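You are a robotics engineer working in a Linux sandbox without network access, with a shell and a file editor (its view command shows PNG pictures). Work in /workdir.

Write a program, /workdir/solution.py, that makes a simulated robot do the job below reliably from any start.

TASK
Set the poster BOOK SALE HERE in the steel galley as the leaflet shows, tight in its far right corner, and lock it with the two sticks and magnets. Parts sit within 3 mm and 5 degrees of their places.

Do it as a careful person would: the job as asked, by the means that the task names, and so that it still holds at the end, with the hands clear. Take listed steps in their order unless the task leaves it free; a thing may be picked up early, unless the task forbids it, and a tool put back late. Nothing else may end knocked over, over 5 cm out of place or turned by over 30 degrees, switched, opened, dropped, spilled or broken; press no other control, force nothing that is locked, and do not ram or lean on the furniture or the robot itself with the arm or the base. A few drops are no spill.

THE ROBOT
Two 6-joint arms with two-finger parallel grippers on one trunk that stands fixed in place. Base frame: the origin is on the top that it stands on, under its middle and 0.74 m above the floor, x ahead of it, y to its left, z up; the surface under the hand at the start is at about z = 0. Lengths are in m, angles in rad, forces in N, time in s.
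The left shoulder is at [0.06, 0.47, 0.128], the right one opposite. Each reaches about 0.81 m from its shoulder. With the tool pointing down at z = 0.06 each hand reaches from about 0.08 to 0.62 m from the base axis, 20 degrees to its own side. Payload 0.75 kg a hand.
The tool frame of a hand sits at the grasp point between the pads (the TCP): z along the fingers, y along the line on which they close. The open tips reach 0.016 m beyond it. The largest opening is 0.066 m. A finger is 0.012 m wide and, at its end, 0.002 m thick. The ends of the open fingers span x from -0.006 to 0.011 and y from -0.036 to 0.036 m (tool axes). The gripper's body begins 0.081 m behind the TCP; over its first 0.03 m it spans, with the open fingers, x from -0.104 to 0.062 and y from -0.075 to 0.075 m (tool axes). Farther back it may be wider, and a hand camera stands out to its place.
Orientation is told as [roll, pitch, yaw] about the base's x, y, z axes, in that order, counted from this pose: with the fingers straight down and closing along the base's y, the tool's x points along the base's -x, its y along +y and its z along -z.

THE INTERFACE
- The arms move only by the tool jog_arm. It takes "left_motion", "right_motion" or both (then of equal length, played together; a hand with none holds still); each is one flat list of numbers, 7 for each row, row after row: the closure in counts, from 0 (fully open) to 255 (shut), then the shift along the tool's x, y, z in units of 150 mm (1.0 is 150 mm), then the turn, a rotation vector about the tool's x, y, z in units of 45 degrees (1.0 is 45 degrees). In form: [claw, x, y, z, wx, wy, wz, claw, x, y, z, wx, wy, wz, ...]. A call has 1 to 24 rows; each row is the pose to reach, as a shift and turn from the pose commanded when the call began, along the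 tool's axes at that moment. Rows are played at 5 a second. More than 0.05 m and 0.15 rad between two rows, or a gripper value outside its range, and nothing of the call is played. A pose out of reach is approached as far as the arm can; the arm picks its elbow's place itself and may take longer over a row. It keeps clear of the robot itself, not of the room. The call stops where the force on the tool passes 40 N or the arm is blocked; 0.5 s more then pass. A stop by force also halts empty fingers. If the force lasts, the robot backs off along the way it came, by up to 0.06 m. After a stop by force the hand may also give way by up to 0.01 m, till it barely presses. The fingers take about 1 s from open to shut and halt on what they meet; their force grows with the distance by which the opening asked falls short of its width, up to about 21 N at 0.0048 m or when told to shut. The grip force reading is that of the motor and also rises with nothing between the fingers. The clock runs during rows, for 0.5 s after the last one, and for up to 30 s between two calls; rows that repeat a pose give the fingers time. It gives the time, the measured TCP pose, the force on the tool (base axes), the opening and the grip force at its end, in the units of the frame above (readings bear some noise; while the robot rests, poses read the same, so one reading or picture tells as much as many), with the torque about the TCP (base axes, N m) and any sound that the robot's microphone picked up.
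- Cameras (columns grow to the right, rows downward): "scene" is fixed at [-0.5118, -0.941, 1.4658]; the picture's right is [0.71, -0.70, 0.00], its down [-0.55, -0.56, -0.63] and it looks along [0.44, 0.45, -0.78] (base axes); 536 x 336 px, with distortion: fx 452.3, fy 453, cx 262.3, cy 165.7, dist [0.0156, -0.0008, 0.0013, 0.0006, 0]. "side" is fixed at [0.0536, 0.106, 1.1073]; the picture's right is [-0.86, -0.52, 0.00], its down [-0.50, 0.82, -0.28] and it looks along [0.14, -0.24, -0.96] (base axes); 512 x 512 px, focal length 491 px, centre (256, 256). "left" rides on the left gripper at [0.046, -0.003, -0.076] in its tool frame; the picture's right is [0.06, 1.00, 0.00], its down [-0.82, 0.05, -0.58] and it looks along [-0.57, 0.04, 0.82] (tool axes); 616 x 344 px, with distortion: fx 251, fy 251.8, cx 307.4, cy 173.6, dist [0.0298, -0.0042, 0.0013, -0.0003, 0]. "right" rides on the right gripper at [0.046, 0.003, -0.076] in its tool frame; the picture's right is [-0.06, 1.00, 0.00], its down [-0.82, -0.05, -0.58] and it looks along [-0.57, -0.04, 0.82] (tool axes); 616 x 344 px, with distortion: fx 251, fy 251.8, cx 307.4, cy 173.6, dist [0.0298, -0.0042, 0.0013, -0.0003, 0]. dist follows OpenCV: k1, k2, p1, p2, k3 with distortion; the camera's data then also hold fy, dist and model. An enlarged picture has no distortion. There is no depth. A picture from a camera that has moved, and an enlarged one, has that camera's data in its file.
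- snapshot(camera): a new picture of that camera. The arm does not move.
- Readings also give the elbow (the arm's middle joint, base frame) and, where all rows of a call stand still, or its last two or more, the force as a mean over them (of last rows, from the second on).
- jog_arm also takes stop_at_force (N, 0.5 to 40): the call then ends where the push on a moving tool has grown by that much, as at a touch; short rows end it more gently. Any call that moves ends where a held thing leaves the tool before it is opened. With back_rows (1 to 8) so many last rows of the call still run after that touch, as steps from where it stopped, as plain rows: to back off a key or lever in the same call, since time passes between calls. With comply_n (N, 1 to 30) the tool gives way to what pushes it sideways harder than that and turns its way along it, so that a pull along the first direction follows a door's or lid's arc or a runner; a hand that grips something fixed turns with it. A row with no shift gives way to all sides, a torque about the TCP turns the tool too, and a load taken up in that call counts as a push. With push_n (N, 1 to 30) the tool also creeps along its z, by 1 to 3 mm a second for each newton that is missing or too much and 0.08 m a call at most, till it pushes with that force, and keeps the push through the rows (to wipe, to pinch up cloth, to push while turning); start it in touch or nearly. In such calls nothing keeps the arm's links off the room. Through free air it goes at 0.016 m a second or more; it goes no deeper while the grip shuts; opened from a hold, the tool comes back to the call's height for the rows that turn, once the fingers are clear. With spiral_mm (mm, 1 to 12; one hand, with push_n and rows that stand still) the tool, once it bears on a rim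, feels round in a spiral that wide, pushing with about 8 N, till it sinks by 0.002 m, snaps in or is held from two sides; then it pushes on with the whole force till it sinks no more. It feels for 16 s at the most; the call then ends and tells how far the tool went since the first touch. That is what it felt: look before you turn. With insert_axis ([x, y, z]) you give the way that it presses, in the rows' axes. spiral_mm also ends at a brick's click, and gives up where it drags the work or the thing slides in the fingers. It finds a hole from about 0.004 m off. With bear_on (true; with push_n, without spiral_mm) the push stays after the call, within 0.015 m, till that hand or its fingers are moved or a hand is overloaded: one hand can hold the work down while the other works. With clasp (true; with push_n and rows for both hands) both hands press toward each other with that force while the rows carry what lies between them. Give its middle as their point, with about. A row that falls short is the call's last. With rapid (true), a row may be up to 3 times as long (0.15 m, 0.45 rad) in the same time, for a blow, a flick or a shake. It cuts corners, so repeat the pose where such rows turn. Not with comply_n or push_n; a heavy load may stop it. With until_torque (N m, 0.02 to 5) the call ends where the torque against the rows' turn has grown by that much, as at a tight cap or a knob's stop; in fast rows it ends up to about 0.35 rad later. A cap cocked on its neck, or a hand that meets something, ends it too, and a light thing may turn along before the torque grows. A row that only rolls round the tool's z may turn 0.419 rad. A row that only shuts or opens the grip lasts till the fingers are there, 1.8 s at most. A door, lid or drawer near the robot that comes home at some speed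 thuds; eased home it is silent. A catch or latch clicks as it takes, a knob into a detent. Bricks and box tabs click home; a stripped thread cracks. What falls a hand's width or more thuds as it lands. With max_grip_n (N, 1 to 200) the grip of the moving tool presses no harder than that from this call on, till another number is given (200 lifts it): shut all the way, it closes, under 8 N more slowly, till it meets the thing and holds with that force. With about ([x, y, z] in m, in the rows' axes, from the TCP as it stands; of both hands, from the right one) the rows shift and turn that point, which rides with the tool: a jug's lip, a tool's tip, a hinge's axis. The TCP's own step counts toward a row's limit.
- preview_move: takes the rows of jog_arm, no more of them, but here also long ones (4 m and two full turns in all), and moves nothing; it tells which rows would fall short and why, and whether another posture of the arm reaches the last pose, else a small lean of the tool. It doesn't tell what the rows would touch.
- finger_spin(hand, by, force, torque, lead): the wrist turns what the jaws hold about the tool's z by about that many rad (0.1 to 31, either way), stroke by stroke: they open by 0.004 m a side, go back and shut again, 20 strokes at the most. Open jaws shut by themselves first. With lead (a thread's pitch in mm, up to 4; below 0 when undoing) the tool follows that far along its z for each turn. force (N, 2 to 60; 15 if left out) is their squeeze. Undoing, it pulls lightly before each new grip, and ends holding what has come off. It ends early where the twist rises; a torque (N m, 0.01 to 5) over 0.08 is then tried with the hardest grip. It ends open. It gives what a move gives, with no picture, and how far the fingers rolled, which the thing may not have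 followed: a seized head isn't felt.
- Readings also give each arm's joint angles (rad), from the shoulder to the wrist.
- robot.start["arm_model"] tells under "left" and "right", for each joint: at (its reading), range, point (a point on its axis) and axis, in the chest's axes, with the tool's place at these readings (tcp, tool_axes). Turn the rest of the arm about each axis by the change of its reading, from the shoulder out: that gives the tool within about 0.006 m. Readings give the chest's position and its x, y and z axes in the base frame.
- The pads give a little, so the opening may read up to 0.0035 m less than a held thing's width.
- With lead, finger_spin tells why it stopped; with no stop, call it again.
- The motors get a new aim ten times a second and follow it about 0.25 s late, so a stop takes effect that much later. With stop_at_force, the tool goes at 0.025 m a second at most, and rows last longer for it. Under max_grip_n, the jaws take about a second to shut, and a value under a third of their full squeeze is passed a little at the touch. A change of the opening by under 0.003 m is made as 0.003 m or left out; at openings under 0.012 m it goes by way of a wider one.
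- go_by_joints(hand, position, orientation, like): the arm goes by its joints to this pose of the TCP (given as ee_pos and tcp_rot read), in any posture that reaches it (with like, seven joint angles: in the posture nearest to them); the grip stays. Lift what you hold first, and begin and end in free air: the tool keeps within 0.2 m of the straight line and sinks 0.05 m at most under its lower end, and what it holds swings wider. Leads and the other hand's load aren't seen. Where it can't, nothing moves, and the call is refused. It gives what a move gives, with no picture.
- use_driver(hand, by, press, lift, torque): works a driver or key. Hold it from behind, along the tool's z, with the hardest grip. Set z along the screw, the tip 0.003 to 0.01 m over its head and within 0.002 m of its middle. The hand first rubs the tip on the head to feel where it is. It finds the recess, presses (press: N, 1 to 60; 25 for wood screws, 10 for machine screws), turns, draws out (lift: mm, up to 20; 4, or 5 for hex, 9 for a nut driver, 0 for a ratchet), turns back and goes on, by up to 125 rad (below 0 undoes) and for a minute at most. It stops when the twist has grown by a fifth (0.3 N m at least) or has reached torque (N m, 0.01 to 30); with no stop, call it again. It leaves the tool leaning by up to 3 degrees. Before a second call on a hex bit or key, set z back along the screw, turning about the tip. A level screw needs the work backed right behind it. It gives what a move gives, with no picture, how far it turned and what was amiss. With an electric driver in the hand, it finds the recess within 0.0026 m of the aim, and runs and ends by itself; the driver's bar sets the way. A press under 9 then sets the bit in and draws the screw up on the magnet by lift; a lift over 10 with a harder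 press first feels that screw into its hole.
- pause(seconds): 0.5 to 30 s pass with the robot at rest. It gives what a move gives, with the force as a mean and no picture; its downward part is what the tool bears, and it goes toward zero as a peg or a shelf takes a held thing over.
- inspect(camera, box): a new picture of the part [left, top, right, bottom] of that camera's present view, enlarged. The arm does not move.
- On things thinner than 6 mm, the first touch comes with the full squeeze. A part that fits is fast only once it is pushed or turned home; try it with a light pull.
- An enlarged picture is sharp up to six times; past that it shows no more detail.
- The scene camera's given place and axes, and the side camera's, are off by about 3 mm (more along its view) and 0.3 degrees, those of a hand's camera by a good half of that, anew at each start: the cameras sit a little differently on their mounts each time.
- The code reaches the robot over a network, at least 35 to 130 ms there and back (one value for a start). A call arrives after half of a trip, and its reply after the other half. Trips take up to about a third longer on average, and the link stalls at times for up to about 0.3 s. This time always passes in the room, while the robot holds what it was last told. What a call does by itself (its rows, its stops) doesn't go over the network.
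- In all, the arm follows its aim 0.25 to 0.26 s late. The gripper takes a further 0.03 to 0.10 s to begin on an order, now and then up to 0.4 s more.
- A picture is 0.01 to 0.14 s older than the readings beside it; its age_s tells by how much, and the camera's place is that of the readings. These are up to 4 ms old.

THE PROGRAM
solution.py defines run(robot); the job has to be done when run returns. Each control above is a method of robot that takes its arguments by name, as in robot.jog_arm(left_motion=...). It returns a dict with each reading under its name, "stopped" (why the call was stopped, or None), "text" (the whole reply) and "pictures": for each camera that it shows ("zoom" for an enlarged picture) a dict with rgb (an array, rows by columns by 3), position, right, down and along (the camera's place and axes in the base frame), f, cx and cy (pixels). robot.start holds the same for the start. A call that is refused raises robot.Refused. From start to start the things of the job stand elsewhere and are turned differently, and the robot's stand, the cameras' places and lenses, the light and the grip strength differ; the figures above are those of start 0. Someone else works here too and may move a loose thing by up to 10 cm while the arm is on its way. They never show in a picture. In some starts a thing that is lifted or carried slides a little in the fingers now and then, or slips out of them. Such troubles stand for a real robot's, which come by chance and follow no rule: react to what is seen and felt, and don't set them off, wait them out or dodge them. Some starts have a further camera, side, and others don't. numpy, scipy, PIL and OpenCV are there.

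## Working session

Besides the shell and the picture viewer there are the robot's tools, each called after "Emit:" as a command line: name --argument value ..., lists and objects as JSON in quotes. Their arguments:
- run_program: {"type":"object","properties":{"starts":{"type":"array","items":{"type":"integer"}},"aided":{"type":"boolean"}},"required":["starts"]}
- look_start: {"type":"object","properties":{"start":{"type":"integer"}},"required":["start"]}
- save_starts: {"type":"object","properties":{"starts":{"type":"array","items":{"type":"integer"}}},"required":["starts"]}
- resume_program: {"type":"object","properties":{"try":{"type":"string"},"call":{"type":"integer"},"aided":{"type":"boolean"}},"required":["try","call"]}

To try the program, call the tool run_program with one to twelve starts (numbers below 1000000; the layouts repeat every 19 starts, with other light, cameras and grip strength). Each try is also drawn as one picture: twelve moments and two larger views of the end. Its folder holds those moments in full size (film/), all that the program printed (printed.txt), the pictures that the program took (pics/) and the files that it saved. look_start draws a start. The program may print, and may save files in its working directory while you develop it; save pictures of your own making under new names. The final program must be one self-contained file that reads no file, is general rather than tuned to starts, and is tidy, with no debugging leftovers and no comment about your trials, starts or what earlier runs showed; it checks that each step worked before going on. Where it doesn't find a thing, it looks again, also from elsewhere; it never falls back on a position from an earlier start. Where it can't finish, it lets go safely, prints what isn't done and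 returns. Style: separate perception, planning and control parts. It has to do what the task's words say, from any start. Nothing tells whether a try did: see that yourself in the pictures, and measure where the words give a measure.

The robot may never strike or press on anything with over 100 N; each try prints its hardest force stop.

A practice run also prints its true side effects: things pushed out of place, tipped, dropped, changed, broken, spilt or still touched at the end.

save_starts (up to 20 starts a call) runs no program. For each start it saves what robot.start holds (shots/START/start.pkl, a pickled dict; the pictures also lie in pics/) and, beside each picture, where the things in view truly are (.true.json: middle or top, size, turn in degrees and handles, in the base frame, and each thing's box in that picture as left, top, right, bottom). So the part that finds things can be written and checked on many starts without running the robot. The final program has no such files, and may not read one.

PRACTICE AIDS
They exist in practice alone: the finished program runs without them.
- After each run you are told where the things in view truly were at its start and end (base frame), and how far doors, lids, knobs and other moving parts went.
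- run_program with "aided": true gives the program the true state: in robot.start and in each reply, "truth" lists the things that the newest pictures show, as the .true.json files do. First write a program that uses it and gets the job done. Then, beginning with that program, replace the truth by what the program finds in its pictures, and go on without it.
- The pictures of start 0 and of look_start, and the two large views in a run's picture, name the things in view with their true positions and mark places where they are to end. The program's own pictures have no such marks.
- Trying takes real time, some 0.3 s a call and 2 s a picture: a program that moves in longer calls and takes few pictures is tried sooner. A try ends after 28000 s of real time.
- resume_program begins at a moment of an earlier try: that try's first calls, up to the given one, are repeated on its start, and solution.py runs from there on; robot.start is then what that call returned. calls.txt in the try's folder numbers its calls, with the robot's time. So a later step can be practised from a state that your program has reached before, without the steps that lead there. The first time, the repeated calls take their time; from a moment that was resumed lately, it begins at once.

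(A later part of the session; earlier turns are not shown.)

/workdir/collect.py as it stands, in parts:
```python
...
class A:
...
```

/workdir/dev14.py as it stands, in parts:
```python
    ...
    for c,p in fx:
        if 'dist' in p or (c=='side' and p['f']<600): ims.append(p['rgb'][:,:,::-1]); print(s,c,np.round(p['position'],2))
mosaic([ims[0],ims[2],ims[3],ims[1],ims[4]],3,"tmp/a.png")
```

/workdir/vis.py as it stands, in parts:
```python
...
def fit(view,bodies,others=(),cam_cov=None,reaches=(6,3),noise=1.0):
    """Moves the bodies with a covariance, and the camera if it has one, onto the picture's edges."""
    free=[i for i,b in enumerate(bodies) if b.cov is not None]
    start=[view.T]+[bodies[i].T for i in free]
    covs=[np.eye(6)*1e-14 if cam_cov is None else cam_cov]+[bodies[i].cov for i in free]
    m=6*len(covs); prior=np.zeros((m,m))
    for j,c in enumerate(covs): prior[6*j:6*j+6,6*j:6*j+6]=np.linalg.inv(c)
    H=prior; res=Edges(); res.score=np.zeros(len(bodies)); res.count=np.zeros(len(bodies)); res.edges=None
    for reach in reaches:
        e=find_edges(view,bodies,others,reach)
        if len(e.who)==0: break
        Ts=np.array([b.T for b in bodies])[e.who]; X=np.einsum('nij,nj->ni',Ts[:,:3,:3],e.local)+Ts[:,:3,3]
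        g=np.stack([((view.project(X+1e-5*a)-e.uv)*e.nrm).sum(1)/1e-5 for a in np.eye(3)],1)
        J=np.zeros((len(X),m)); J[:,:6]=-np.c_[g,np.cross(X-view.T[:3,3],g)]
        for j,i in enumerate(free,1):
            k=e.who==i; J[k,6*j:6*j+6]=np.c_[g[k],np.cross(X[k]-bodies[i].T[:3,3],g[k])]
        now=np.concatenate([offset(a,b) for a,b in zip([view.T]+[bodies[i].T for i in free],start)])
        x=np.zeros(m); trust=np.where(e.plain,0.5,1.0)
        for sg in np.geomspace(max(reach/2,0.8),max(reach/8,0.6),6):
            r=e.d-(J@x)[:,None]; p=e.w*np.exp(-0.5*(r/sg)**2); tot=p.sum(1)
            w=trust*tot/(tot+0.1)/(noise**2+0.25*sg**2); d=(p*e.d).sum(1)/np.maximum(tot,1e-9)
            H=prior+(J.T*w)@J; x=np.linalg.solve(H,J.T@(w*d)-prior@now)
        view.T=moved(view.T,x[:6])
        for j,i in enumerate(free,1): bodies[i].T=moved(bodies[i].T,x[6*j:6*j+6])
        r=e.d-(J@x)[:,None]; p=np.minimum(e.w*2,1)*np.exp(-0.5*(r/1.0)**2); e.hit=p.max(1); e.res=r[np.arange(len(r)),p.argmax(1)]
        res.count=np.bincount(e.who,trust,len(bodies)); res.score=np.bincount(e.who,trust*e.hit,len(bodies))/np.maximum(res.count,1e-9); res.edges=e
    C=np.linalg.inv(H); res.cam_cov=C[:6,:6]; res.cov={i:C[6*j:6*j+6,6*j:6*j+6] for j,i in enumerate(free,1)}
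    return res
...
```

View /workdir/tmp/a.png

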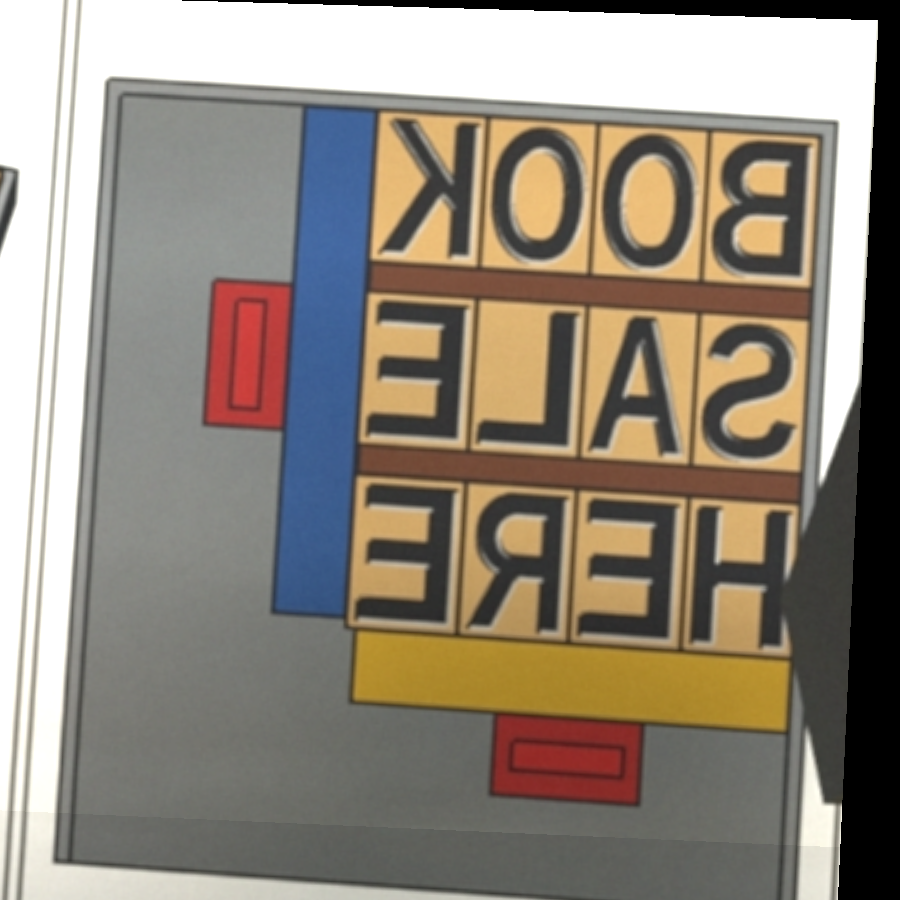

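```bash
mkdir -p /workdir/src && cd /workdir/src && cat > 1_geometry.py <<'E'
"""Sets the poster BOOK SALE HERE in the galley and locks it with the sticks and magnets.

Perception fits models of the galley and the parts to the hand cameras' pictures. Planning picks
grasps, routes and pushes. Control drives the soft arms. The job ties them together: it looks, does
the first step of the leaflet that is not yet right, and looks again.

Poses are 4 x 4 matrices in the base frame; lengths are in m, tables of sizes in mm.
"""
import itertools
from dataclasses import dataclass
from types import SimpleNamespace

import cv2
import numpy as np
from scipy.linalg import block_diag
from scipy.spatial.transform import Rotation

cv2.setNumThreads(1)

# ======================================================================================
# Geometry
# ======================================================================================

MM = 1e-3
DEG = np.pi / 180
EX, EY, EZ = np.eye(3)
TOOL_DOWN = np.diag([-1.0, 1.0, -1.0])
norm = np.linalg.norm


def expm(w):
    return cv2.Rodrigues(np.asarray(w, float))[0]


def logm(R):
    return Rotation.from_matrix(R).as_rotvec()


def unit(v):
    return v / np.maximum(norm(v, axis=-1, keepdims=True), 1e-12)


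def orthonormal(R):
    u, _, v = np.linalg.svd(R)
    return u @ v


def frame(R=np.eye(3), p=(0, 0, 0)):
    T = np.eye(4)
    T[:3, :3], T[:3, 3] = R, p
    return T


def planar(p, yaw):
    return frame(expm(yaw * EZ), p)


def inv(T):
    return frame(T[:3, :3].T, -T[:3, :3].T @ T[:3, 3])


def apply(T, points):
    return np.asarray(points) @ T[:3, :3].T + T[:3, 3]


def shifted(T, shift):
    return frame(T[:3, :3], T[:3, 3] + shift)


def moved(T, change):
    """T shifted by change[:3] and turned about its own origin by change[3:]."""
    return frame(expm(change[3:]) @ T[:3, :3], T[:3, 3] + change[:3])


def offset(A, B):
    """The change that moves B onto A."""
    return np.r_[A[:3, 3] - B[:3, 3], logm(A[:3, :3] @ B[:3, :3].T)]


def yaw_of(T):
    return np.arctan2(T[1, 0] - T[0, 1], T[0, 0] + T[1, 1])


def tilt_of(T):
    return np.arccos(np.clip(T[2, 2], -1, 1))


def turn_about(axis, a, b):
    """The angle about the axis that turns a toward b."""
    return np.arctan2(np.linalg.det([axis, a, b]), a @ b - (a @ axis) * (b @ axis))


def spread(xy, z, tilt, yaw):
    """Covariance of a pose, from standard deviations in mm and degrees."""
    return np.diag(np.array([xy * MM, xy * MM, z * MM, tilt * DEG, tilt * DEG, yaw * DEG]) ** 2)


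def box_corners(box):
    return np.array(list(itertools.product(*np.transpose(box))))


def box_surface(box, step):
    ticks = [np.linspace(lo, hi, int(np.ceil((hi - lo) / step)) + 1) for lo, hi in np.transpose(box)]
    points = np.array(list(itertools.product(*ticks)))
    return points[((points == box[0]) | (points == box[1])).any(1)]


class ArmModel:
    """An arm's kinematics, with what has been learnt of how its true pose differs from its readings."""

    JOINTS = [0, 1, 3, 4, 5, 6]

    def __init__(self, hand, start):
        model = start["arm_model"][hand]
        chest = frame(orthonormal(np.transpose(start["chest axes"])), start["chest position"])
        self.hand = hand
        self.side = 1 if hand == "left" else -1
        self.zero = np.array(model["at"])[self.JOINTS]
        self.limits = np.array(model["range"])[self.JOINTS]
        self.points = apply(chest, np.array(model["point"])[self.JOINTS])
        self.axes = unit(np.array(model["axis"])[self.JOINTS]) @ chest[:3, :3].T
        self.tool = chest @ frame(orthonormal(np.transpose(model["tool_axes"])), model["tcp"])
        self.wrist = apply(inv(self.tool), self.points[4])
        self.shoulder = self.points[1]
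        self.errors = np.zeros(12)  # of each joint's reading: offsets, then gains
        self.local_fix = np.eye(4)  # what the latest picture added to that
        self.read_mount = self.mount = None  # the camera in the tool frame: as given, as measured

    def chain(self, q):
        """The tool's pose, and each joint's axis and a point on it."""
        T, axes, points = np.eye(4), [], []
        for axis, point, angle in zip(self.axes, self.points, q - self.zero):
            axes.append(T[:3, :3] @ axis)
            points.append(apply(T, point))
            R = expm(axis * angle)
            T = T @ frame(R, point - R @ point)
        return T @ self.tool, np.array(axes), np.array(points)

    def pose(self, q):
        return self.chain(q)[0]

    def jacobian(self, q, point):
        _, axes, points = self.chain(q)
        return np.vstack([np.cross(axes, point - points).T, axes.T])

    def stretch(self, T):
        return norm(apply(T, self.wrist) - self.shoulder)

    def solve(self, T):
        """Joint angles for a pose, elbow up and wrist bent down; None if it is too far."""
        a, p = self.axes, self.points
        upper, fore = p[1] - p[2], p[4] - p[2]
        target = apply(T, self.wrist) - p[1]
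        cosine = (upper @ upper + fore @ fore - target @ target) / (2 * norm(upper) * norm(fore))
        if abs(cosine) >= 1:
            return None
        d = np.zeros(6)
        d[0] = turn_about(a[0], p[4] - p[1], target)
        bend = turn_about(a[2], upper, fore)
        d[2] = np.sign(bend) * np.arccos(cosine) - bend
        waist, elbow = expm(a[0] * d[0]), expm(a[2] * d[2])
        d[1] = turn_about(a[1], elbow @ fore - upper, waist.T @ target)
        rest = (waist @ expm(a[1] * d[1]) @ elbow).T @ T[:3, :3] @ self.tool[:3, :3].T
        d[4] = np.arccos(np.clip(a[3] @ rest @ a[5], -1, 1)) - turn_about(a[4], a[3], a[5])
        pitch = expm(a[4] * d[4])
        d[3] = turn_about(a[3], pitch @ a[5], rest @ a[5])
        d[5] = turn_about(a[5], a[4], (expm(a[3] * d[3]) @ pitch).T @ rest @ a[4])
        return (self.zero + d + np.pi) % (2 * np.pi) - np.pi

    def true_angles(self, q):
        return q + self.errors[:6] + self.errors[6:] * (q - self.zero)

    def true_pose(self, q):
        return self.local_fix @ self.pose(self.true_angles(q))

    def readings_for(self, T):
        """The joint readings at which the tool truly is at T, or None."""
        q = self.solve(inv(self.local_fix) @ T)
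        if q is None:
            return None
        return self.zero + (q - self.zero - self.errors[:6]) / (1 + self.errors[6:])
E
cd .. && python - <<'E'
from glyphs import GLYPHS
import textwrap
s='''

# ======================================================================================
# Models of the things and of the hand
# ======================================================================================

# The raised letters seen from above, mirrored as type is: outline, then holes, as x,y in mm.
GLYPHS = {
'''
for k,rs in GLYPHS.items():
    t=' / '.join(rs); lines=textwrap.wrap(t,100)
    s+=f'    "{k}": '+'\n         '.join('"'+l+(' "' if i<len(lines)-1 else '",') for i,l in enumerate(lines))+'\n'
s+='}\n'
open('src/2_glyphs.py','w').write(s)
E
cat > src/3_shapes.py <<'E'

# Materials, and their shares of red, green and blue.
TABLE, BOARD, WOOD, INK, STEEL, BLUE, YELLOW, RED, BROWN = range(9)
CHROMA = np.array([[.394, .342, .264], [.280, .383, .337], [.435, .350, .215], [.333, .333, .334], [.318, .331, .351],
                   [.200, .311, .489], [.468, .396, .136], [.660, .170, .170], [.510, .290, .200]])


def glyph_rings(letter):
    return [np.array([p.split(",") for p in ring.split()], float) for ring in GLYPHS[letter].split("/")]


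class Shape:
    """A rigid thing made of boxes, with sample points along its edges.

    An edge sample is a point, the edge's direction and the normals of the two faces that meet there.
    """

    def __init__(self, material, boxes, letter=None, has_edge=lambda point, axis: True):
        self.material, self.letter = material, letter
        self.boxes = self.solids = np.array(boxes, float) * MM
        edges = [e for box in self.boxes for e in self._box_edges(box) if has_edge(e[0] / MM, e[1])]
        relief = []
        if letter:
            top = self.boxes[0, 1, 2]
            relief = [e for ring in glyph_rings(letter) for e in self._relief_edges(ring * MM, top, top + 3 * MM)]
            self.solids = self.boxes + [[0, 0, 0], [0, 0, 3 * MM]]
        self.edges = np.array(edges + relief)
        self.is_ink = np.arange(len(self.edges)) >= len(edges)
        self.corners = np.vstack([box_corners(box) for box in self.solids])
        self.size = np.ptp(self.corners, axis=0)
        self.is_bar = len(boxes) == 1 and 0.1 < self.size[0] < 0.2

    @staticmethod
    def _box_edges(box):
        for a in range(3):
            b, c = (a + 1) % 3, (a + 2) % 3
            count = max(2, int((box[1, a] - box[0, a]) / (3 * MM)))
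            count = min(count, 12 + count // 3)
            for i, j, share in itertools.product((0, 1), (0, 1), (np.arange(count) + 0.8) / (count + 0.6)):
                point = box[0] + share * (box[1] - box[0])
                point[b], point[c] = box[i, b], box[j, c]
                yield point, np.eye(3)[a], (2 * i - 1) * np.eye(3)[b], (2 * j - 1) * np.eye(3)[c]

    @staticmethod
    def _relief_edges(ring, foot, top):
        ring = np.vstack([ring, ring[:1]])
        run = np.r_[0, np.cumsum(norm(np.diff(ring, axis=0), axis=1))]

        def at(s):
            return np.array([np.interp(s % run[-1], run, ring[:, 0]), np.interp(s % run[-1], run, ring[:, 1]), 0])

        for s in np.arange(MM, run[-1], 2 * MM):
            along = at(s + MM) - at(s - MM)
            if norm(along) > 1.93 * MM:
                outward = np.cross(unit(along), EZ)
                yield at(s) + foot * EZ, unit(along), -EZ, outward
                yield at(s) + top * EZ, unit(along), EZ, outward


def bar(material, length, width, height):
    half = np.array([length, width, height]) / 2
    return Shape(material, [(-half, half)])


# Parts have their origin in their middle and z up; a letter's top is toward y, and the fingers close along y.
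SHAPES = {letter: Shape(WOOD, [((-15, -21, -11.5), (15, 21, 8.5))], letter) for letter in GLYPHS}
SHAPES["strip"] = bar(BROWN, 120, 8, 16)
SHAPES["side stick"] = bar(BLUE, 140, 20, 16)
SHAPES["foot stick"] = bar(YELLOW, 118, 20, 16)
SHAPES["magnet"] = Shape(RED, [((-20, -11, -12.5), (20, 11, -2)), ((-15, -4, -2), (15, 4, 14))])
SHAPES["magnet"].solids = SHAPES["magnet"].solids - [[[0, 0, 1.5 * MM], [0, 0, 0]], np.zeros((2, 3))]

# The galley has its origin on its floor in the far right corner, the board in the middle of its top.
WIDTH, DEPTH, WALL, WALL_HEIGHT = 190, 212, 4, 16
BOARD_Z, FLOOR_Z = 9 * MM, 11 * MM


def galley_has_edge(point, axis):
    if point[2] > 0.1:
        return True
    return point[2] > -0.1 and axis[2] == 0 and point[0] < 0.1 and -0.1 < point[1] < WIDTH + 0.1


GALLEY = Shape(STEEL, [((0, -WALL, 0), (WALL, WIDTH + WALL, WALL_HEIGHT)), ((-DEPTH, -WALL, 0), (0, 0, WALL_HEIGHT)),
                       ((-DEPTH, WIDTH, 0), (0, WIDTH + WALL, WALL_HEIGHT)),
                       ((-DEPTH, -WALL, -2), (WALL, WIDTH + WALL, 0))], has_edge=galley_has_edge)
CHOCKS = Shape(BROWN, [((x, y, -2), (x + dx, y + dy, 6)) for x, y, dx, dy in (
    (WALL, -WALL - 8, 8, 34), (WALL, WIDTH + WALL - 26, 8, 34), (WALL - 26, -WALL - 8, 26, 8),
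    (WALL - 26, WIDTH + WALL, 26, 8), (-DEPTH - 8, -WALL - 8, 8, 34), (-DEPTH - 8, WIDTH + WALL - 26, 8, 34),
    (-DEPTH, -WALL - 8, 26, 8), (-DEPTH, WIDTH + WALL, 26, 8))])
BOARD_SHAPE = Shape(BOARD, [((-150, -418, -1), (150, 418, 0))], has_edge=lambda point, axis: point[2] > -0.1)
BOARD_FROM_GALLEY = frame(p=np.array([-81, WIDTH / 2, -2]) * MM)

# The hand, in the tool frame. A finger is three convex pieces, with y counted outward from its pad.
FULL_GAP = 66 * MM
FINGERTIP = np.array([3.3, 0, 16]) * MM
FINGER_SECTIONS = [((-1.7, 8.4), (0, 1.6), 16), ((-18.6, 21), (4.3, 23.5), -33), ((-23, 22.5), (5, 24.5), -39),
                   ((-27, 30), (5.5, 25.5), -47), ((-27, 30), (6, 26), -55), ((-20, 22), (6, 26), -62),
                   ((-20, 22), (6, 26), -73)]
FINGER_RINGS = np.array([[(x, y, z) for x in xs for y in ys] for xs, ys, z in FINGER_SECTIONS]) * MM
HAND_BOXES = np.array([((-25, -75, -111), (31, 75, -73)), ((-110, -28, -160), (0, 28, -81)),
                       ((30, -14, -100), (62, 14, -66)), ((-45, -45, -220), (45, 45, -111))]) * MM


def on_both_fingers(points, gap):
    return [(points + gap / 2 * EY) * [1, side, 1] for side in (1, -1)]


class Body:
    """A shape at a pose; cov is that pose's covariance."""

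    def __init__(self, kind, T, cov=None, shape=None):
        self.kind, self.T, self.cov = kind, T, cov
        self.shape = shape or SHAPES[kind]
        self.score = 0.0

    @property
    def centre(self):
        return self.T[:3, 3]

    def corners(self):
        return apply(self.T, self.shape.corners)
E
cat > src/4_vision.py <<'E'


# ======================================================================================
# Perception: one picture
# ======================================================================================

def camera_pose(picture):
    axes = np.array([picture["right"], picture["down"], picture["along"]]).T
    return frame(orthonormal(axes), picture["position"])


def classify(rgb):
    """Which pixels have the colour of which material."""
    r, g, b = np.moveaxis((rgb + 3) / (rgb + 3).sum(-1, keepdims=True), -1, 0)
    grey = (np.abs(g - (r + b) / 2) < 0.035) & (r - b < 0.07) & (b - r < 0.09)
    green = (g - r > 0.05) & (g - b > 0.015)
    return {STEEL: grey & ~green, BOARD: green, INK: grey,
            WOOD: (r - b > 0.085) & (r - g < 0.15) & (b > 0.16),
            RED: (r - g > 0.2) & (g - b < 0.035),
            BROWN: (r - g > 0.115) & (r - g < 0.36) & (g - b > 0.035),
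            BLUE: b - r > 0.18,
            YELLOW: (b < 0.175) & (r - g < 0.14) & (g - b > 0.18)}


class View:
    """A hand camera's picture, its pose T, and the part of it that the fingers leave free."""

    def __init__(self, picture, mount, gap):
        self.rgb = cv2.GaussianBlur(picture["rgb"].astype(np.float32), (0, 0), 0.7)
        self.focal = np.array([picture["f"], picture.get("fy", picture["f"])])
        self.centre = np.array([picture["cx"], picture["cy"]]) - 0.5
        self.distortion = np.array(picture.get("dist", np.zeros(5)), float)
        self.size = np.array(self.rgb.shape[1::-1])
        self.T = mount
        self.free = np.ones(self.rgb.shape[:2], np.uint8)
        for rings in on_both_fingers(FINGER_RINGS, gap):
            for i in range(len(rings) - 1):
                hull = self.outline(rings[i:i + 2].reshape(-1, 3))
                cv2.fillConvexPoly(self.free, hull, 0)
                cv2.polylines(self.free, [hull], True, 0, 6 if i == 0 else 16)

    @property
    def eye(self):
        return self.T[:3, 3]

    def project(self, points):
        local = (np.asarray(points) - self.eye) @ self.T[:3, :3]
        depth = np.maximum(local[..., 2], 1e-3)
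        x, y = np.clip(local[..., 0] / depth, -2.5, 2.5), np.clip(local[..., 1] / depth, -2.5, 2.5)
        k1, k2, p1, p2 = self.distortion[:4]
        r2 = x * x + y * y
        k = 1 + r2 * (k1 + r2 * k2)
        return np.stack([x * k + 2 * p1 * x * y + p2 * (r2 + 2 * x * x),
                         y * k + 2 * p2 * x * y + p1 * (r2 + 2 * y * y)], -1) * self.focal + self.centre

    def on_level(self, pixels, z):
        """Where the rays through these pixels meet the height z."""
        K = np.array([[self.focal[0], 0, self.centre[0]], [0, self.focal[1], self.centre[1]], [0, 0, 1]])
        xy = cv2.undistortPoints(np.asarray(pixels, float).reshape(-1, 1, 2), K, self.distortion).reshape(-1, 2)
        rays = np.c_[xy, np.ones(len(xy))] @ self.T[:3, :3].T
        return self.eye + rays * (z - self.eye[2]) / np.minimum(rays[:, 2:], -1e-3)

    def sample(self, pixels):
        pixels = pixels.astype(np.float32)
        return cv2.remap(self.rgb, pixels[..., 0], pixels[..., 1], cv2.INTER_LINEAR)

    def sees(self, pixels, margin=3):
        inside = ((pixels >= margin) & (pixels < self.size - 1 - margin)).all(-1)
        index = np.where(inside[..., None], pixels + 0.5, 0).astype(int)
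        return inside & (self.free[index[..., 1], index[..., 0]] > 0)

    def pixels_per_mm(self, point):
        return self.focal[0] * MM / norm(point - self.eye)

    def outline(self, points):
        return cv2.convexHull(self.project(points).round().astype(np.int32))

    def silhouette(self, bodies):
        mask = np.zeros_like(self.free)
        for body in bodies:
            for corners in body.corners().reshape(-1, 8, 3):
                if ((corners - self.eye) @ self.T[:3, 2]).min() > 0.02:
                    cv2.fillConvexPoly(mask, self.outline(corners), 1)
        return mask

    def share_seen(self, body, others=()):
        """How much of the body lies in the picture, hidden neither by the fingers nor by others."""
        points = apply(body.T, body.shape.edges[::7, 0])
        seen = self.sees(self.project(points))
        return np.mean(seen & (cast_rays(self.eye, points, others)[0] > 0.97)) if seen.any() else 0.0

    def from_above(self, z, cell, region=(-0.04, 0.64, -0.68, 0.68)):
        """The picture laid out on the height z: points, their colours, and which of them are seen."""
        x, y = np.meshgrid(np.arange(*region[:2], cell), np.arange(*region[2:], cell), indexing="ij")
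        points = np.stack([x, y, np.full_like(x, z)], -1)
        pixels, rays = self.project(points), unit(points - self.eye)
        seen = self.sees(pixels, 1) & (rays @ self.T[:3, 2] > 0.2) & (rays[..., 2] < -0.5)
        return points, self.sample(pixels), seen


def cast_rays(eye, points, bodies):
    """The first box on each ray: how far it is (1 at the point), its material, and the z of its face's normal."""
    rays = (points - eye).astype(np.float32)
    far, material, up = np.full(len(rays), 9.0), np.full(len(rays), TABLE), np.ones(len(rays))
    for body in bodies:
        R = body.T[:3, :3]
        origin, local = (eye - body.centre) @ R, (rays @ R.astype(np.float32)).T
        inverse = 1 / np.where(np.abs(local) < 1e-9, 1e-9, local)
        for low, high in body.shape.boxes:
            a, b = (low - origin)[:, None] * inverse, (high - origin)[:, None] * inverse
            entries = np.minimum(a, b)
            entry = entries.max(0)
            hit = np.flatnonzero((entry < np.maximum(a, b).min(0)) & (entry < far) & (entry > 0))
            axis = entries[:, hit].argmax(0)
            far[hit], material[hit] = entry[hit], body.shape.material
            up[hit] = -np.sign(inverse[axis, hit]) * R[2, axis]
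    return far, material, up


def expected_edges(view, bodies, others):
    """The bodies' edge samples that should show, with the material and facing inside and outside of each."""
    columns = []
    for i, body in enumerate(bodies):
        edges = body.shape.edges @ body.T[:3, :3].T
        edges[:, 0] += body.centre
        facing = np.einsum("nij,nj->ni", edges[:, 2:], unit(view.eye - edges[:, 0]))
        rim = (facing[:, 0] > 0) != (facing[:, 1] > 0)
        k = np.where(body.shape.is_ink, rim, facing.max(1) > 0.03) & view.sees(view.project(edges[:, 0]))
        columns.append((np.full(k.sum(), i), edges[k], rim[k], body.shape.is_ink[k]))
    owner, edges, rim, ink = (np.concatenate(column) for column in zip(*columns))
    points = edges[:, 0]
    outward = unit(np.cross(points - view.eye, edges[:, 1]))
    outward *= np.where((outward * (edges[:, 2] + edges[:, 3])).sum(1) < 0, -1, 1)[:, None]
    distance = norm(points - view.eye, axis=1)
    step = np.clip(distance / view.focal[0], 0.3 * MM, MM)
    beside = np.vstack([points - step[:, None] * outward, points + step[:, None] * outward])
    far, material, up = (a.reshape(2, -1) for a in cast_rays(view.eye, beside, [*bodies, *others]))
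    depth = (far - 1) * distance
    own = np.array([body.shape.material for body in bodies])[owner]
    material[0, ink] = INK
    flush = (material[0] == material[1]) & (np.abs(up[0] - up[1]) < 0.5) & (np.abs(depth[0] - depth[1]) < 5 * MM)
    k = (depth.max(0) > -2 * step - MM) & np.where(ink, material[1] == WOOD, material[0] == own)
    k &= ~(flush & (rim | (up[0] > 0.5)))
    points, pixels = points[k], view.project(points[k])
    along = unit(view.project(points + 1e-4 * edges[k, 1]) - pixels)
    across = np.c_[-along[:, 1], along[:, 0]]
    across *= np.sign((across * (view.project(points + 1e-4 * outward[k]) - pixels)).sum(1))[:, None]
    return SimpleNamespace(owner=owner[k], points=points, pixels=pixels, along=along, across=across,
                           material=material[:, k], up=up[:, k], ink=ink[k])


def match_edges(view, edges, reach):
    """For each expected edge, the four likeliest steps of colour across it: their distances and weights."""
    steps = np.arange(-int(reach) - 3, int(reach) + 4)
    line = edges.pixels[:, None] + steps[None, :, None] * edges.across[:, None]
    rgb = np.mean([view.sample(line + side * edges.along[:, None]) for side in (-1.3, 0, 1.3)], 0) + 4
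    seen = view.sees(line, 1)
    light = rgb.sum(2)
    chroma = rgb / light[..., None]
    inner, outer = CHROMA[edges.material]
    change = chroma[:, 4:] - chroma[:, :-4]
    toward = (change * unit(outer - inner)[:, None]).sum(2)
    by_colour = np.clip(toward / (0.35 * norm(outer - inner, axis=1)[:, None] + 0.004), 0, 1)
    by_colour *= toward > 0.6 * norm(change, axis=2)

    # Where both sides have much the same colour, the brightness tells: tops are brighter than sides.
    same = edges.material[0] == edges.material[1]
    plain = same | np.isin(edges.material, (WOOD, TABLE)).all(0)
    up = edges.up
    sign = (same * np.where(np.abs(up[0] - up[1]) > 0.5, np.sign(up[1] - up[0]), -1 * (up[0] > 0.5)))[:, None]
    brighter = (light[:, 4:] - light[:, :-4]) / (light[:, 4:] + light[:, :-4])
    stray = np.maximum(norm(chroma[:, 4:] - outer[:, None], axis=2), norm(chroma[:, :-4] - inner[:, None], axis=2))
    by_light = np.clip(np.where(sign == 0, np.abs(brighter), sign * brighter) / 0.06, 0, 1)
    by_light *= np.clip(2 - 1.3 * stray / (0.05 + 0.35 * norm(inner - 1 / 3, axis=1)[:, None]), 0, 1)

    fitting = np.where(plain[:, None], by_light, by_colour) * (seen[:, :-4] & seen[:, 4:])
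    slope = norm(rgb[:, 3:-1] - rgb[:, 1:-3], axis=2)
    before, here, after = slope[:, :-2], slope[:, 1:-1], slope[:, 2:]
    weight = ((here >= before) & (here > after)) * fitting[:, 1:-1] * here / (here + 10)
    fraction = np.clip(0.5 * (before - after) / np.minimum(before - 2 * here + after, -1e-6), -1, 1)
    best = np.argsort(-weight, axis=1)[:, :4]
    return (np.take_along_axis(steps[3:-3] + fraction, best, 1), np.take_along_axis(weight, best, 1),
            np.where(plain, 0.5, 1.0))


def fit(view, bodies, others, reaches, prior=None, means=None):
    """Moves the camera and the bodies onto the picture's edges, searching so many pixels far in turn.

    prior is the joint covariance of the camera's and the bodies' poses about their means; without
    it the camera stays. Gives the joint covariance after the fit, and for each body how many edge
    samples show and what share of them was found.
    """
    things = [view, *bodies]
    means = means or [thing.T for thing in things]
    if prior is None:
        prior = block_diag(1e-14 * np.eye(6), *[body.cov for body in bodies])
    information = stiffness = np.linalg.inv(prior)
    count = found = np.zeros(len(bodies))
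    for reach in reaches:
        edges = expected_edges(view, bodies, others)
        if len(edges.owner) == 0:
            break
        distances, weights, trust = match_edges(view, edges, reach)
        slope = np.stack([((view.project(edges.points + 1e-5 * axis) - edges.pixels) * edges.across).sum(1) / 1e-5
                          for axis in np.eye(3)], 1)
        J = np.zeros((len(slope), len(prior)))
        J[:, :6] = -np.c_[slope, np.cross(edges.points - view.eye, slope)]
        for i, body in enumerate(bodies):
            k = edges.owner == i
            J[k, 6 * i + 6:6 * i + 12] = np.c_[slope[k], np.cross(edges.points[k] - body.centre, slope[k])]
        pull = stiffness @ np.concatenate([offset(thing.T, mean) for thing, mean in zip(things, means)])
        change = np.zeros(len(prior))
        for width in np.geomspace(max(reach / 2, 0.8), max(reach / 8, 0.6), 6):
            likely = weights * np.exp(-0.5 * ((distances - (J @ change)[:, None]) / width) ** 2)
            total = likely.sum(1)
            weight = trust * total / (total + 0.1) / (1 + 0.25 * width ** 2)
            information = stiffness + (J.T * weight) @ J
            aim = (likely * distances).sum(1) / np.maximum(total, 1e-9)
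            change = np.linalg.solve(information, J.T @ (weight * aim) - pull)
        for thing, part in zip(things, change.reshape(-1, 6)):
            thing.T = moved(thing.T, part)
        hit = (np.minimum(2 * weights, 1) * np.exp(-0.5 * (distances - (J @ change)[:, None]) ** 2)).max(1)
        count, found = (np.bincount(edges.owner, w, len(bodies)) for w in (trust, trust * hit))
    cov = np.linalg.inv(information)
    return SimpleNamespace(cov=cov, covs=[cov[i:i + 6, i:i + 6] for i in range(6, len(cov), 6)],
                           count=count, score=found / np.maximum(count, 1e-9))


def measure_mount(views):
    """The shift of the camera in the tool frame that puts the open fingers' outlines where they show."""
    back = np.arange(2, 28, 2.0)[:, None]
    outer, inner = np.array([0.196, 0.458, -1]), np.array([-0.344, 0.092, -1])
    points = np.vstack([[7.36, 5.27, 16] + back * outer, [-1.68, 0, 16] + back * inner]) * MM
    directions = np.repeat([outer, inner], len(back), 0)
    is_outer = np.tile(np.arange(len(points)) < len(back), 2)
    steps, shifts = np.arange(-14, 14.1, 0.25), []
    for view, gap in views:
        at = np.vstack(on_both_fingers(points, gap))
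        pixels = view.project(at)
        along = unit(view.project(np.vstack(on_both_fingers(points + 1e-4 * directions, gap))) - pixels)
        across = np.c_[-along[:, 1], along[:, 0]]
        across *= np.where(is_outer, -np.sign(across[:, 1]), -np.sign(across[:, 0] * at[:, 1]))[:, None]
        light = view.sample(pixels[:, None] + steps[None, :, None] * across[:, None]).sum(2)
        rise = np.maximum(light[:, 4:] - light[:, :-4], 0)
        contrast = rise / (light[:, 4:] + light[:, :-4] + 30)
        near = rise ** 2 * (np.abs(np.arange(rise.shape[1]) - contrast.argmax(1)[:, None]) <= 8)
        distance = near @ steps[2:-2] / np.maximum(near.sum(1), 1e-9)
        J = np.stack([((view.project(at - 1e-5 * axis) - pixels) * across).sum(1) / 1e-5 for axis in np.eye(3)], 1)
        weight = clear = 1.0 * (contrast.max(1) > 0.1)
        for _ in range(10):
            shift = np.linalg.solve((J.T * weight) @ J + 1e4 * np.eye(3), J.T @ (weight * distance))
            weight = clear / (1 + ((distance - J @ shift) / 0.5) ** 2)
        shifts.append(shift)
    return np.median(shifts, 0)


def find_galley(view):
    """The rough pose of the grey tray on the green board, and how well it fits there."""
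    cell = 4 * MM
    points, rgb, seen = view.from_above(FLOOR_Z + 4 * MM, cell)
    colours = classify(rgb)
    evidence = (seen * (1.0 * colours[STEEL] - colours[BOARD])).astype(np.float32)
    grid = np.stack(np.meshgrid(*[np.arange(-42, 43) * cell] * 2, indexing="ij"), -1)
    half = np.array([DEPTH + WALL, WIDTH + 2 * WALL]) * MM / 2
    best = (-np.inf, None)
    for yaw in np.arange(-21, 22, 3) * DEG:
        outside = (np.abs(grid @ expm(yaw * EZ)[:2, :2]) - half).max(-1)
        pattern = np.where(outside < 0, 1.0, -2.0 * (outside < 24 * MM)).astype(np.float32)
        match = cv2.GaussianBlur(cv2.filter2D(evidence, -1, pattern, borderType=cv2.BORDER_CONSTANT), (0, 0), 1)
        i, j = np.unravel_index(match.argmax(), match.shape)
        if match[i, j] > best[0]:
            corner = frame(p=[half[0] - WALL * MM, WALL * MM - half[1], 0])
            best = (match[i, j], planar([*points[i, j, :2], FLOOR_Z], yaw) @ corner)
    return best[1], best[0] / np.abs(pattern).sum()


class LetterReader:
    """Reads a block's letter by correlation with every letter at every turn."""

    CELL, HALF, TURNS = 1.5, 17, 36

    def __init__(self):
        face = [np.array([(-14.5, -20.5), (14.5, -20.5), (14.5, 20.5), (-14.5, 20.5)])]
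        self.turns = np.arange(self.TURNS) * 2 * np.pi / self.TURNS
        self.faces = np.array([self._paint(face, turn).ravel() for turn in self.turns])
        letters = -np.array([[cv2.GaussianBlur(self._paint(glyph_rings(letter), turn), (0, 0), 0.7).ravel()
                              for letter in GLYPHS] for turn in self.turns])
        faces = self.faces[:, None]
        letters -= (letters * faces).sum(2, keepdims=True) / faces.sum(2, keepdims=True)
        self.letters = letters * faces / np.sqrt((letters ** 2 * faces).sum(2, keepdims=True))

    def _paint(self, rings, turn):
        size = 4 * (2 * self.HALF + 1)
        image, R = np.zeros((size, size), np.uint8), expm(turn * EZ)[:2, :2]
        cv2.fillPoly(image, [((ring @ R.T / self.CELL * 4 + size / 2 - 0.5) * 16).round().astype(np.int32)
                             for ring in rings], 255, shift=4)
        return cv2.resize(image, None, fx=0.25, fy=0.25, interpolation=cv2.INTER_AREA).astype(np.float32) / 255

    def read(self, view, block, slack):
        """(correlation, letter, pose), best first, for a block whose face lies within slack cells of this one's."""
        ticks = np.arange(-self.HALF - slack, self.HALF + slack + 1) * self.CELL * MM
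        x, y = np.meshgrid(ticks, ticks)
        pixels = view.project(apply(block, np.stack([x, y, np.full_like(x, 10 * MM)], -1)))
        seen = view.sees(pixels, 1)
        if seen.sum() < 100:
            return []
        woodiness = view.sample(pixels) @ np.float32([1, 0, -0.6])
        woodiness = np.where(seen, woodiness - woodiness[seen].mean(), 0)
        side = 2 * self.HALF + 1
        windows = np.lib.stride_tricks.sliding_window_view(woodiness, (side, side)).reshape(-1, side * side)
        area = self.faces.sum(1)
        energy = windows ** 2 @ self.faces.T - (windows @ self.faces.T) ** 2 / area + 40 * area
        match = (windows @ self.letters.reshape(-1, side * side).T).reshape(len(windows), self.TURNS, -1)
        match /= np.sqrt(energy)[..., None]
        readings = []
        for i, letter in enumerate(GLYPHS):
            best = match[..., i].max(0).argmax()
            for turn in (best, (best + self.TURNS // 2) % self.TURNS):
                window = match[:, turn, i].argmax()
                row, column = np.array(divmod(window, 2 * slack + 1)) - slack
                pose = block @ planar(np.array([column, row, 0]) * self.CELL * MM, self.turns[turn])
                readings.append((match[window, turn, i], letter, pose))
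        return sorted(readings, key=lambda reading: -reading[0])

    def correlation(self, view, block):
        return max((match for match, letter, pose in self.read(view, block.T, 0)
                    if letter == block.kind and pose[:3, 0] @ block.T[:3, 0] > 0.99), default=0.0)


READER = LetterReader()


def fit_alone(view, body, others, within=4):
    """Fits one body, searching so many mm far, and notes its score; gives the count of its edge samples."""
    scale = view.pixels_per_mm(body.centre)
    result = fit(view, [body], others, (3 + within * scale, 2 + within * scale / 2, 3))
    body.cov, body.score = result.covs[0], result.score[0]
    return result.count[0]


def find_blocks(view, known, others):
    """The blocks with their letter up that are not among the known bodies."""
    points, rgb, seen = view.from_above(27 * MM, 2 * MM)
    colours = classify(rgb)
    ink, wood = ((colours[material] & seen).astype(np.uint8) for material in (INK, WOOD))
    ink &= 1 - cv2.morphologyEx(ink, cv2.MORPH_OPEN, np.ones((9, 9), np.uint8))
    disc = cv2.getStructuringElement(cv2.MORPH_ELLIPSE, (19, 19)).astype(np.float32)
    ink, wood = (cv2.filter2D(mask.astype(np.float32), -1, disc / disc.sum()) for mask in (ink, wood))
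    blocky = np.minimum(ink, 1.5 * wood) + 0.3 * np.minimum(ink + wood, 1) * (ink > 0.1)
    blocky = cv2.GaussianBlur(blocky, (0, 0), 2)
    peaks = (blocky == cv2.dilate(blocky, np.ones((11, 11)))) & (blocky > 0.33) & seen
    found = []
    for point in points[peaks][np.argsort(-blocky[peaks])]:
        if any(body.shape.letter and norm((body.centre - point)[:2]) < 0.022 for body in known + found):
            continue
        block = identify_block(view, point - 10 * MM * EZ, known + others + found)
        if block:
            found.append(block)
    return found


def identify_block(view, point, others):
    readings = READER.read(view, frame(p=point), 7)
    if not readings or readings[0][0] < 0.35:
        return None
    if readings[0][0] < 0.72:
        face = apply(readings[0][2], 10 * MM * EZ)
        for azimuth in np.arange(6) * np.pi / 3:
            R = expm(0.35 * np.array([np.cos(azimuth), np.sin(azimuth), 0]))
            readings += READER.read(view, frame(R, face - 10 * MM * R[:, 2]), 3)[:4]
        readings.sort(key=lambda reading: -reading[0])
    best, merit = None, 1.25
    for match, letter, pose in readings[:4]:
        if match < max(0.5, readings[0][0] - 0.12):
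            break
        block = Body(letter, pose, spread(8, 10, 12, 8))
        fit_alone(view, block, others)
        match = READER.correlation(view, block)
        if min(match, block.score) > 0.55 and match + block.score > merit and view.share_seen(block, others) > 0.8:
            best, merit = block, match + block.score
    return best


def slide_to_ends(view, body, others, within):
    """Slides a bar along itself to where its colour is."""
    half, up = body.shape.size[0] / 2, np.abs(body.T[2, :3]).argmax()
    top = body.centre + body.T[:3, up] * np.sign(body.T[2, up]) * body.shape.size[up] / 2
    run = np.arange(-half - within, half + within, MM)
    points = top + run[:, None] * body.T[:3, 0]
    pixels = view.project(points)
    seen = view.sees(pixels, 1) & (cast_rays(view.eye, points, others)[0] > 0.98)
    evidence = seen * (2.0 * classify(view.sample(pixels[None])[0])[body.shape.material] - 1)
    covered = np.convolve(evidence, np.ones(round(2 * half / MM)), "valid")
    shifts = (np.arange(len(covered)) - len(covered) // 2) * MM
    best = (covered - 20 * np.abs(shifts)).argmax()
    if covered[best] > covered[len(covered) // 2] + 2:
        along = np.r_[body.T[:3, 0], 0, 0, 0]
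        body.T, body.cov = shifted(body.T, shifts[best] * along[:3]), body.cov + np.outer(along, along) * (4 * MM) ** 2


def resting_rolls(kind):
    """The turns about its length at which a bar or magnet can lie."""
    return (0, 120 * DEG, -120 * DEG) if kind == "magnet" else (0, 90 * DEG)


def find_coloured(view, known, others):
    """The strips, sticks and magnets that are not among the known bodies."""
    colours = classify(view.rgb)
    unexplained = view.free & (1 - cv2.dilate(view.silhouette(known), np.ones((7, 7), np.uint8)))
    found = []
    for kind in ("side stick", "foot stick", "strip", "magnet"):
        shape = SHAPES[kind]
        coloured = colours[shape.material] & (view.free > 0)
        mask = cv2.morphologyEx(coloured & unexplained, cv2.MORPH_OPEN, np.ones((3, 3), np.uint8))
        count, labels = cv2.connectedComponents(mask)
        for label in range(1, count):
            pixels = np.argwhere(labels == label)[:, ::-1]
            if len(pixels) < 60:
                continue
            points = view.on_level(pixels[::1 + len(pixels) // 400], 17 * MM)
            area = len(pixels) * (MM / view.pixels_per_mm(points.mean(0))) ** 2
            if 0.3 < area / (shape.size[0] * shape.size[1]) < 8:
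                body = identify_coloured(view, kind, points, coloured, known + others + found)
                if body and not any(other.kind == kind and overlap(other, body) for other in found):
                    found.append(body)
    return found


def overlap(a, b):
    return (np.abs(apply(inv(a.T), b.centre)) < a.shape.size / 2 + [0, 4 * MM, 15 * MM]).all()


def identify_coloured(view, kind, points, coloured, others):
    shape, middle = SHAPES[kind], points.mean(0)
    direction = np.linalg.svd(points[:, :2] - middle[:2], full_matrices=False)[2][0]
    turns = [0] if shape.is_bar else np.arange(6) * np.pi / 6
    around = cv2.circle(np.zeros_like(view.free), tuple(view.project(middle).astype(int).tolist()),
                        int(0.6 * shape.size[0] / MM * view.pixels_per_mm(middle)), 1, -1) > 0

    def agreement(body):
        drawn = (view.silhouette([body]) & view.free) > 0
        return (drawn & coloured).sum() / max((drawn | (coloured & around)).sum(), 1)

    guesses = []
    for roll, turn in itertools.product(resting_rolls(kind), turns):
        R = expm((np.arctan2(direction[1], direction[0]) + turn) * EZ) @ expm(roll * EX)
        bulk = R @ np.average(shape.boxes.mean(1), 0, np.prod(shape.boxes[:, 1] - shape.boxes[:, 0], 1))
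        body = Body(kind, frame(R, middle - bulk), spread(8, 6, 6, 10))
        if shape.is_bar:
            slide_to_ends(view, body, others, 50 * MM)
        guesses.append(body)
    best, merit = None, 1.1
    for body in sorted(guesses, key=agreement, reverse=True)[:4]:
        fit_alone(view, body, others, 5)
        total = body.score + agreement(body) + 0.1 * (tilt_of(body.T) < 30 * DEG)
        if body.score > 0.45 and total > merit and view.share_seen(body, others) > (0.45 if shape.is_bar else 0.8):
            best, merit = body, total
    return best
E
```

```text
(no output)
```

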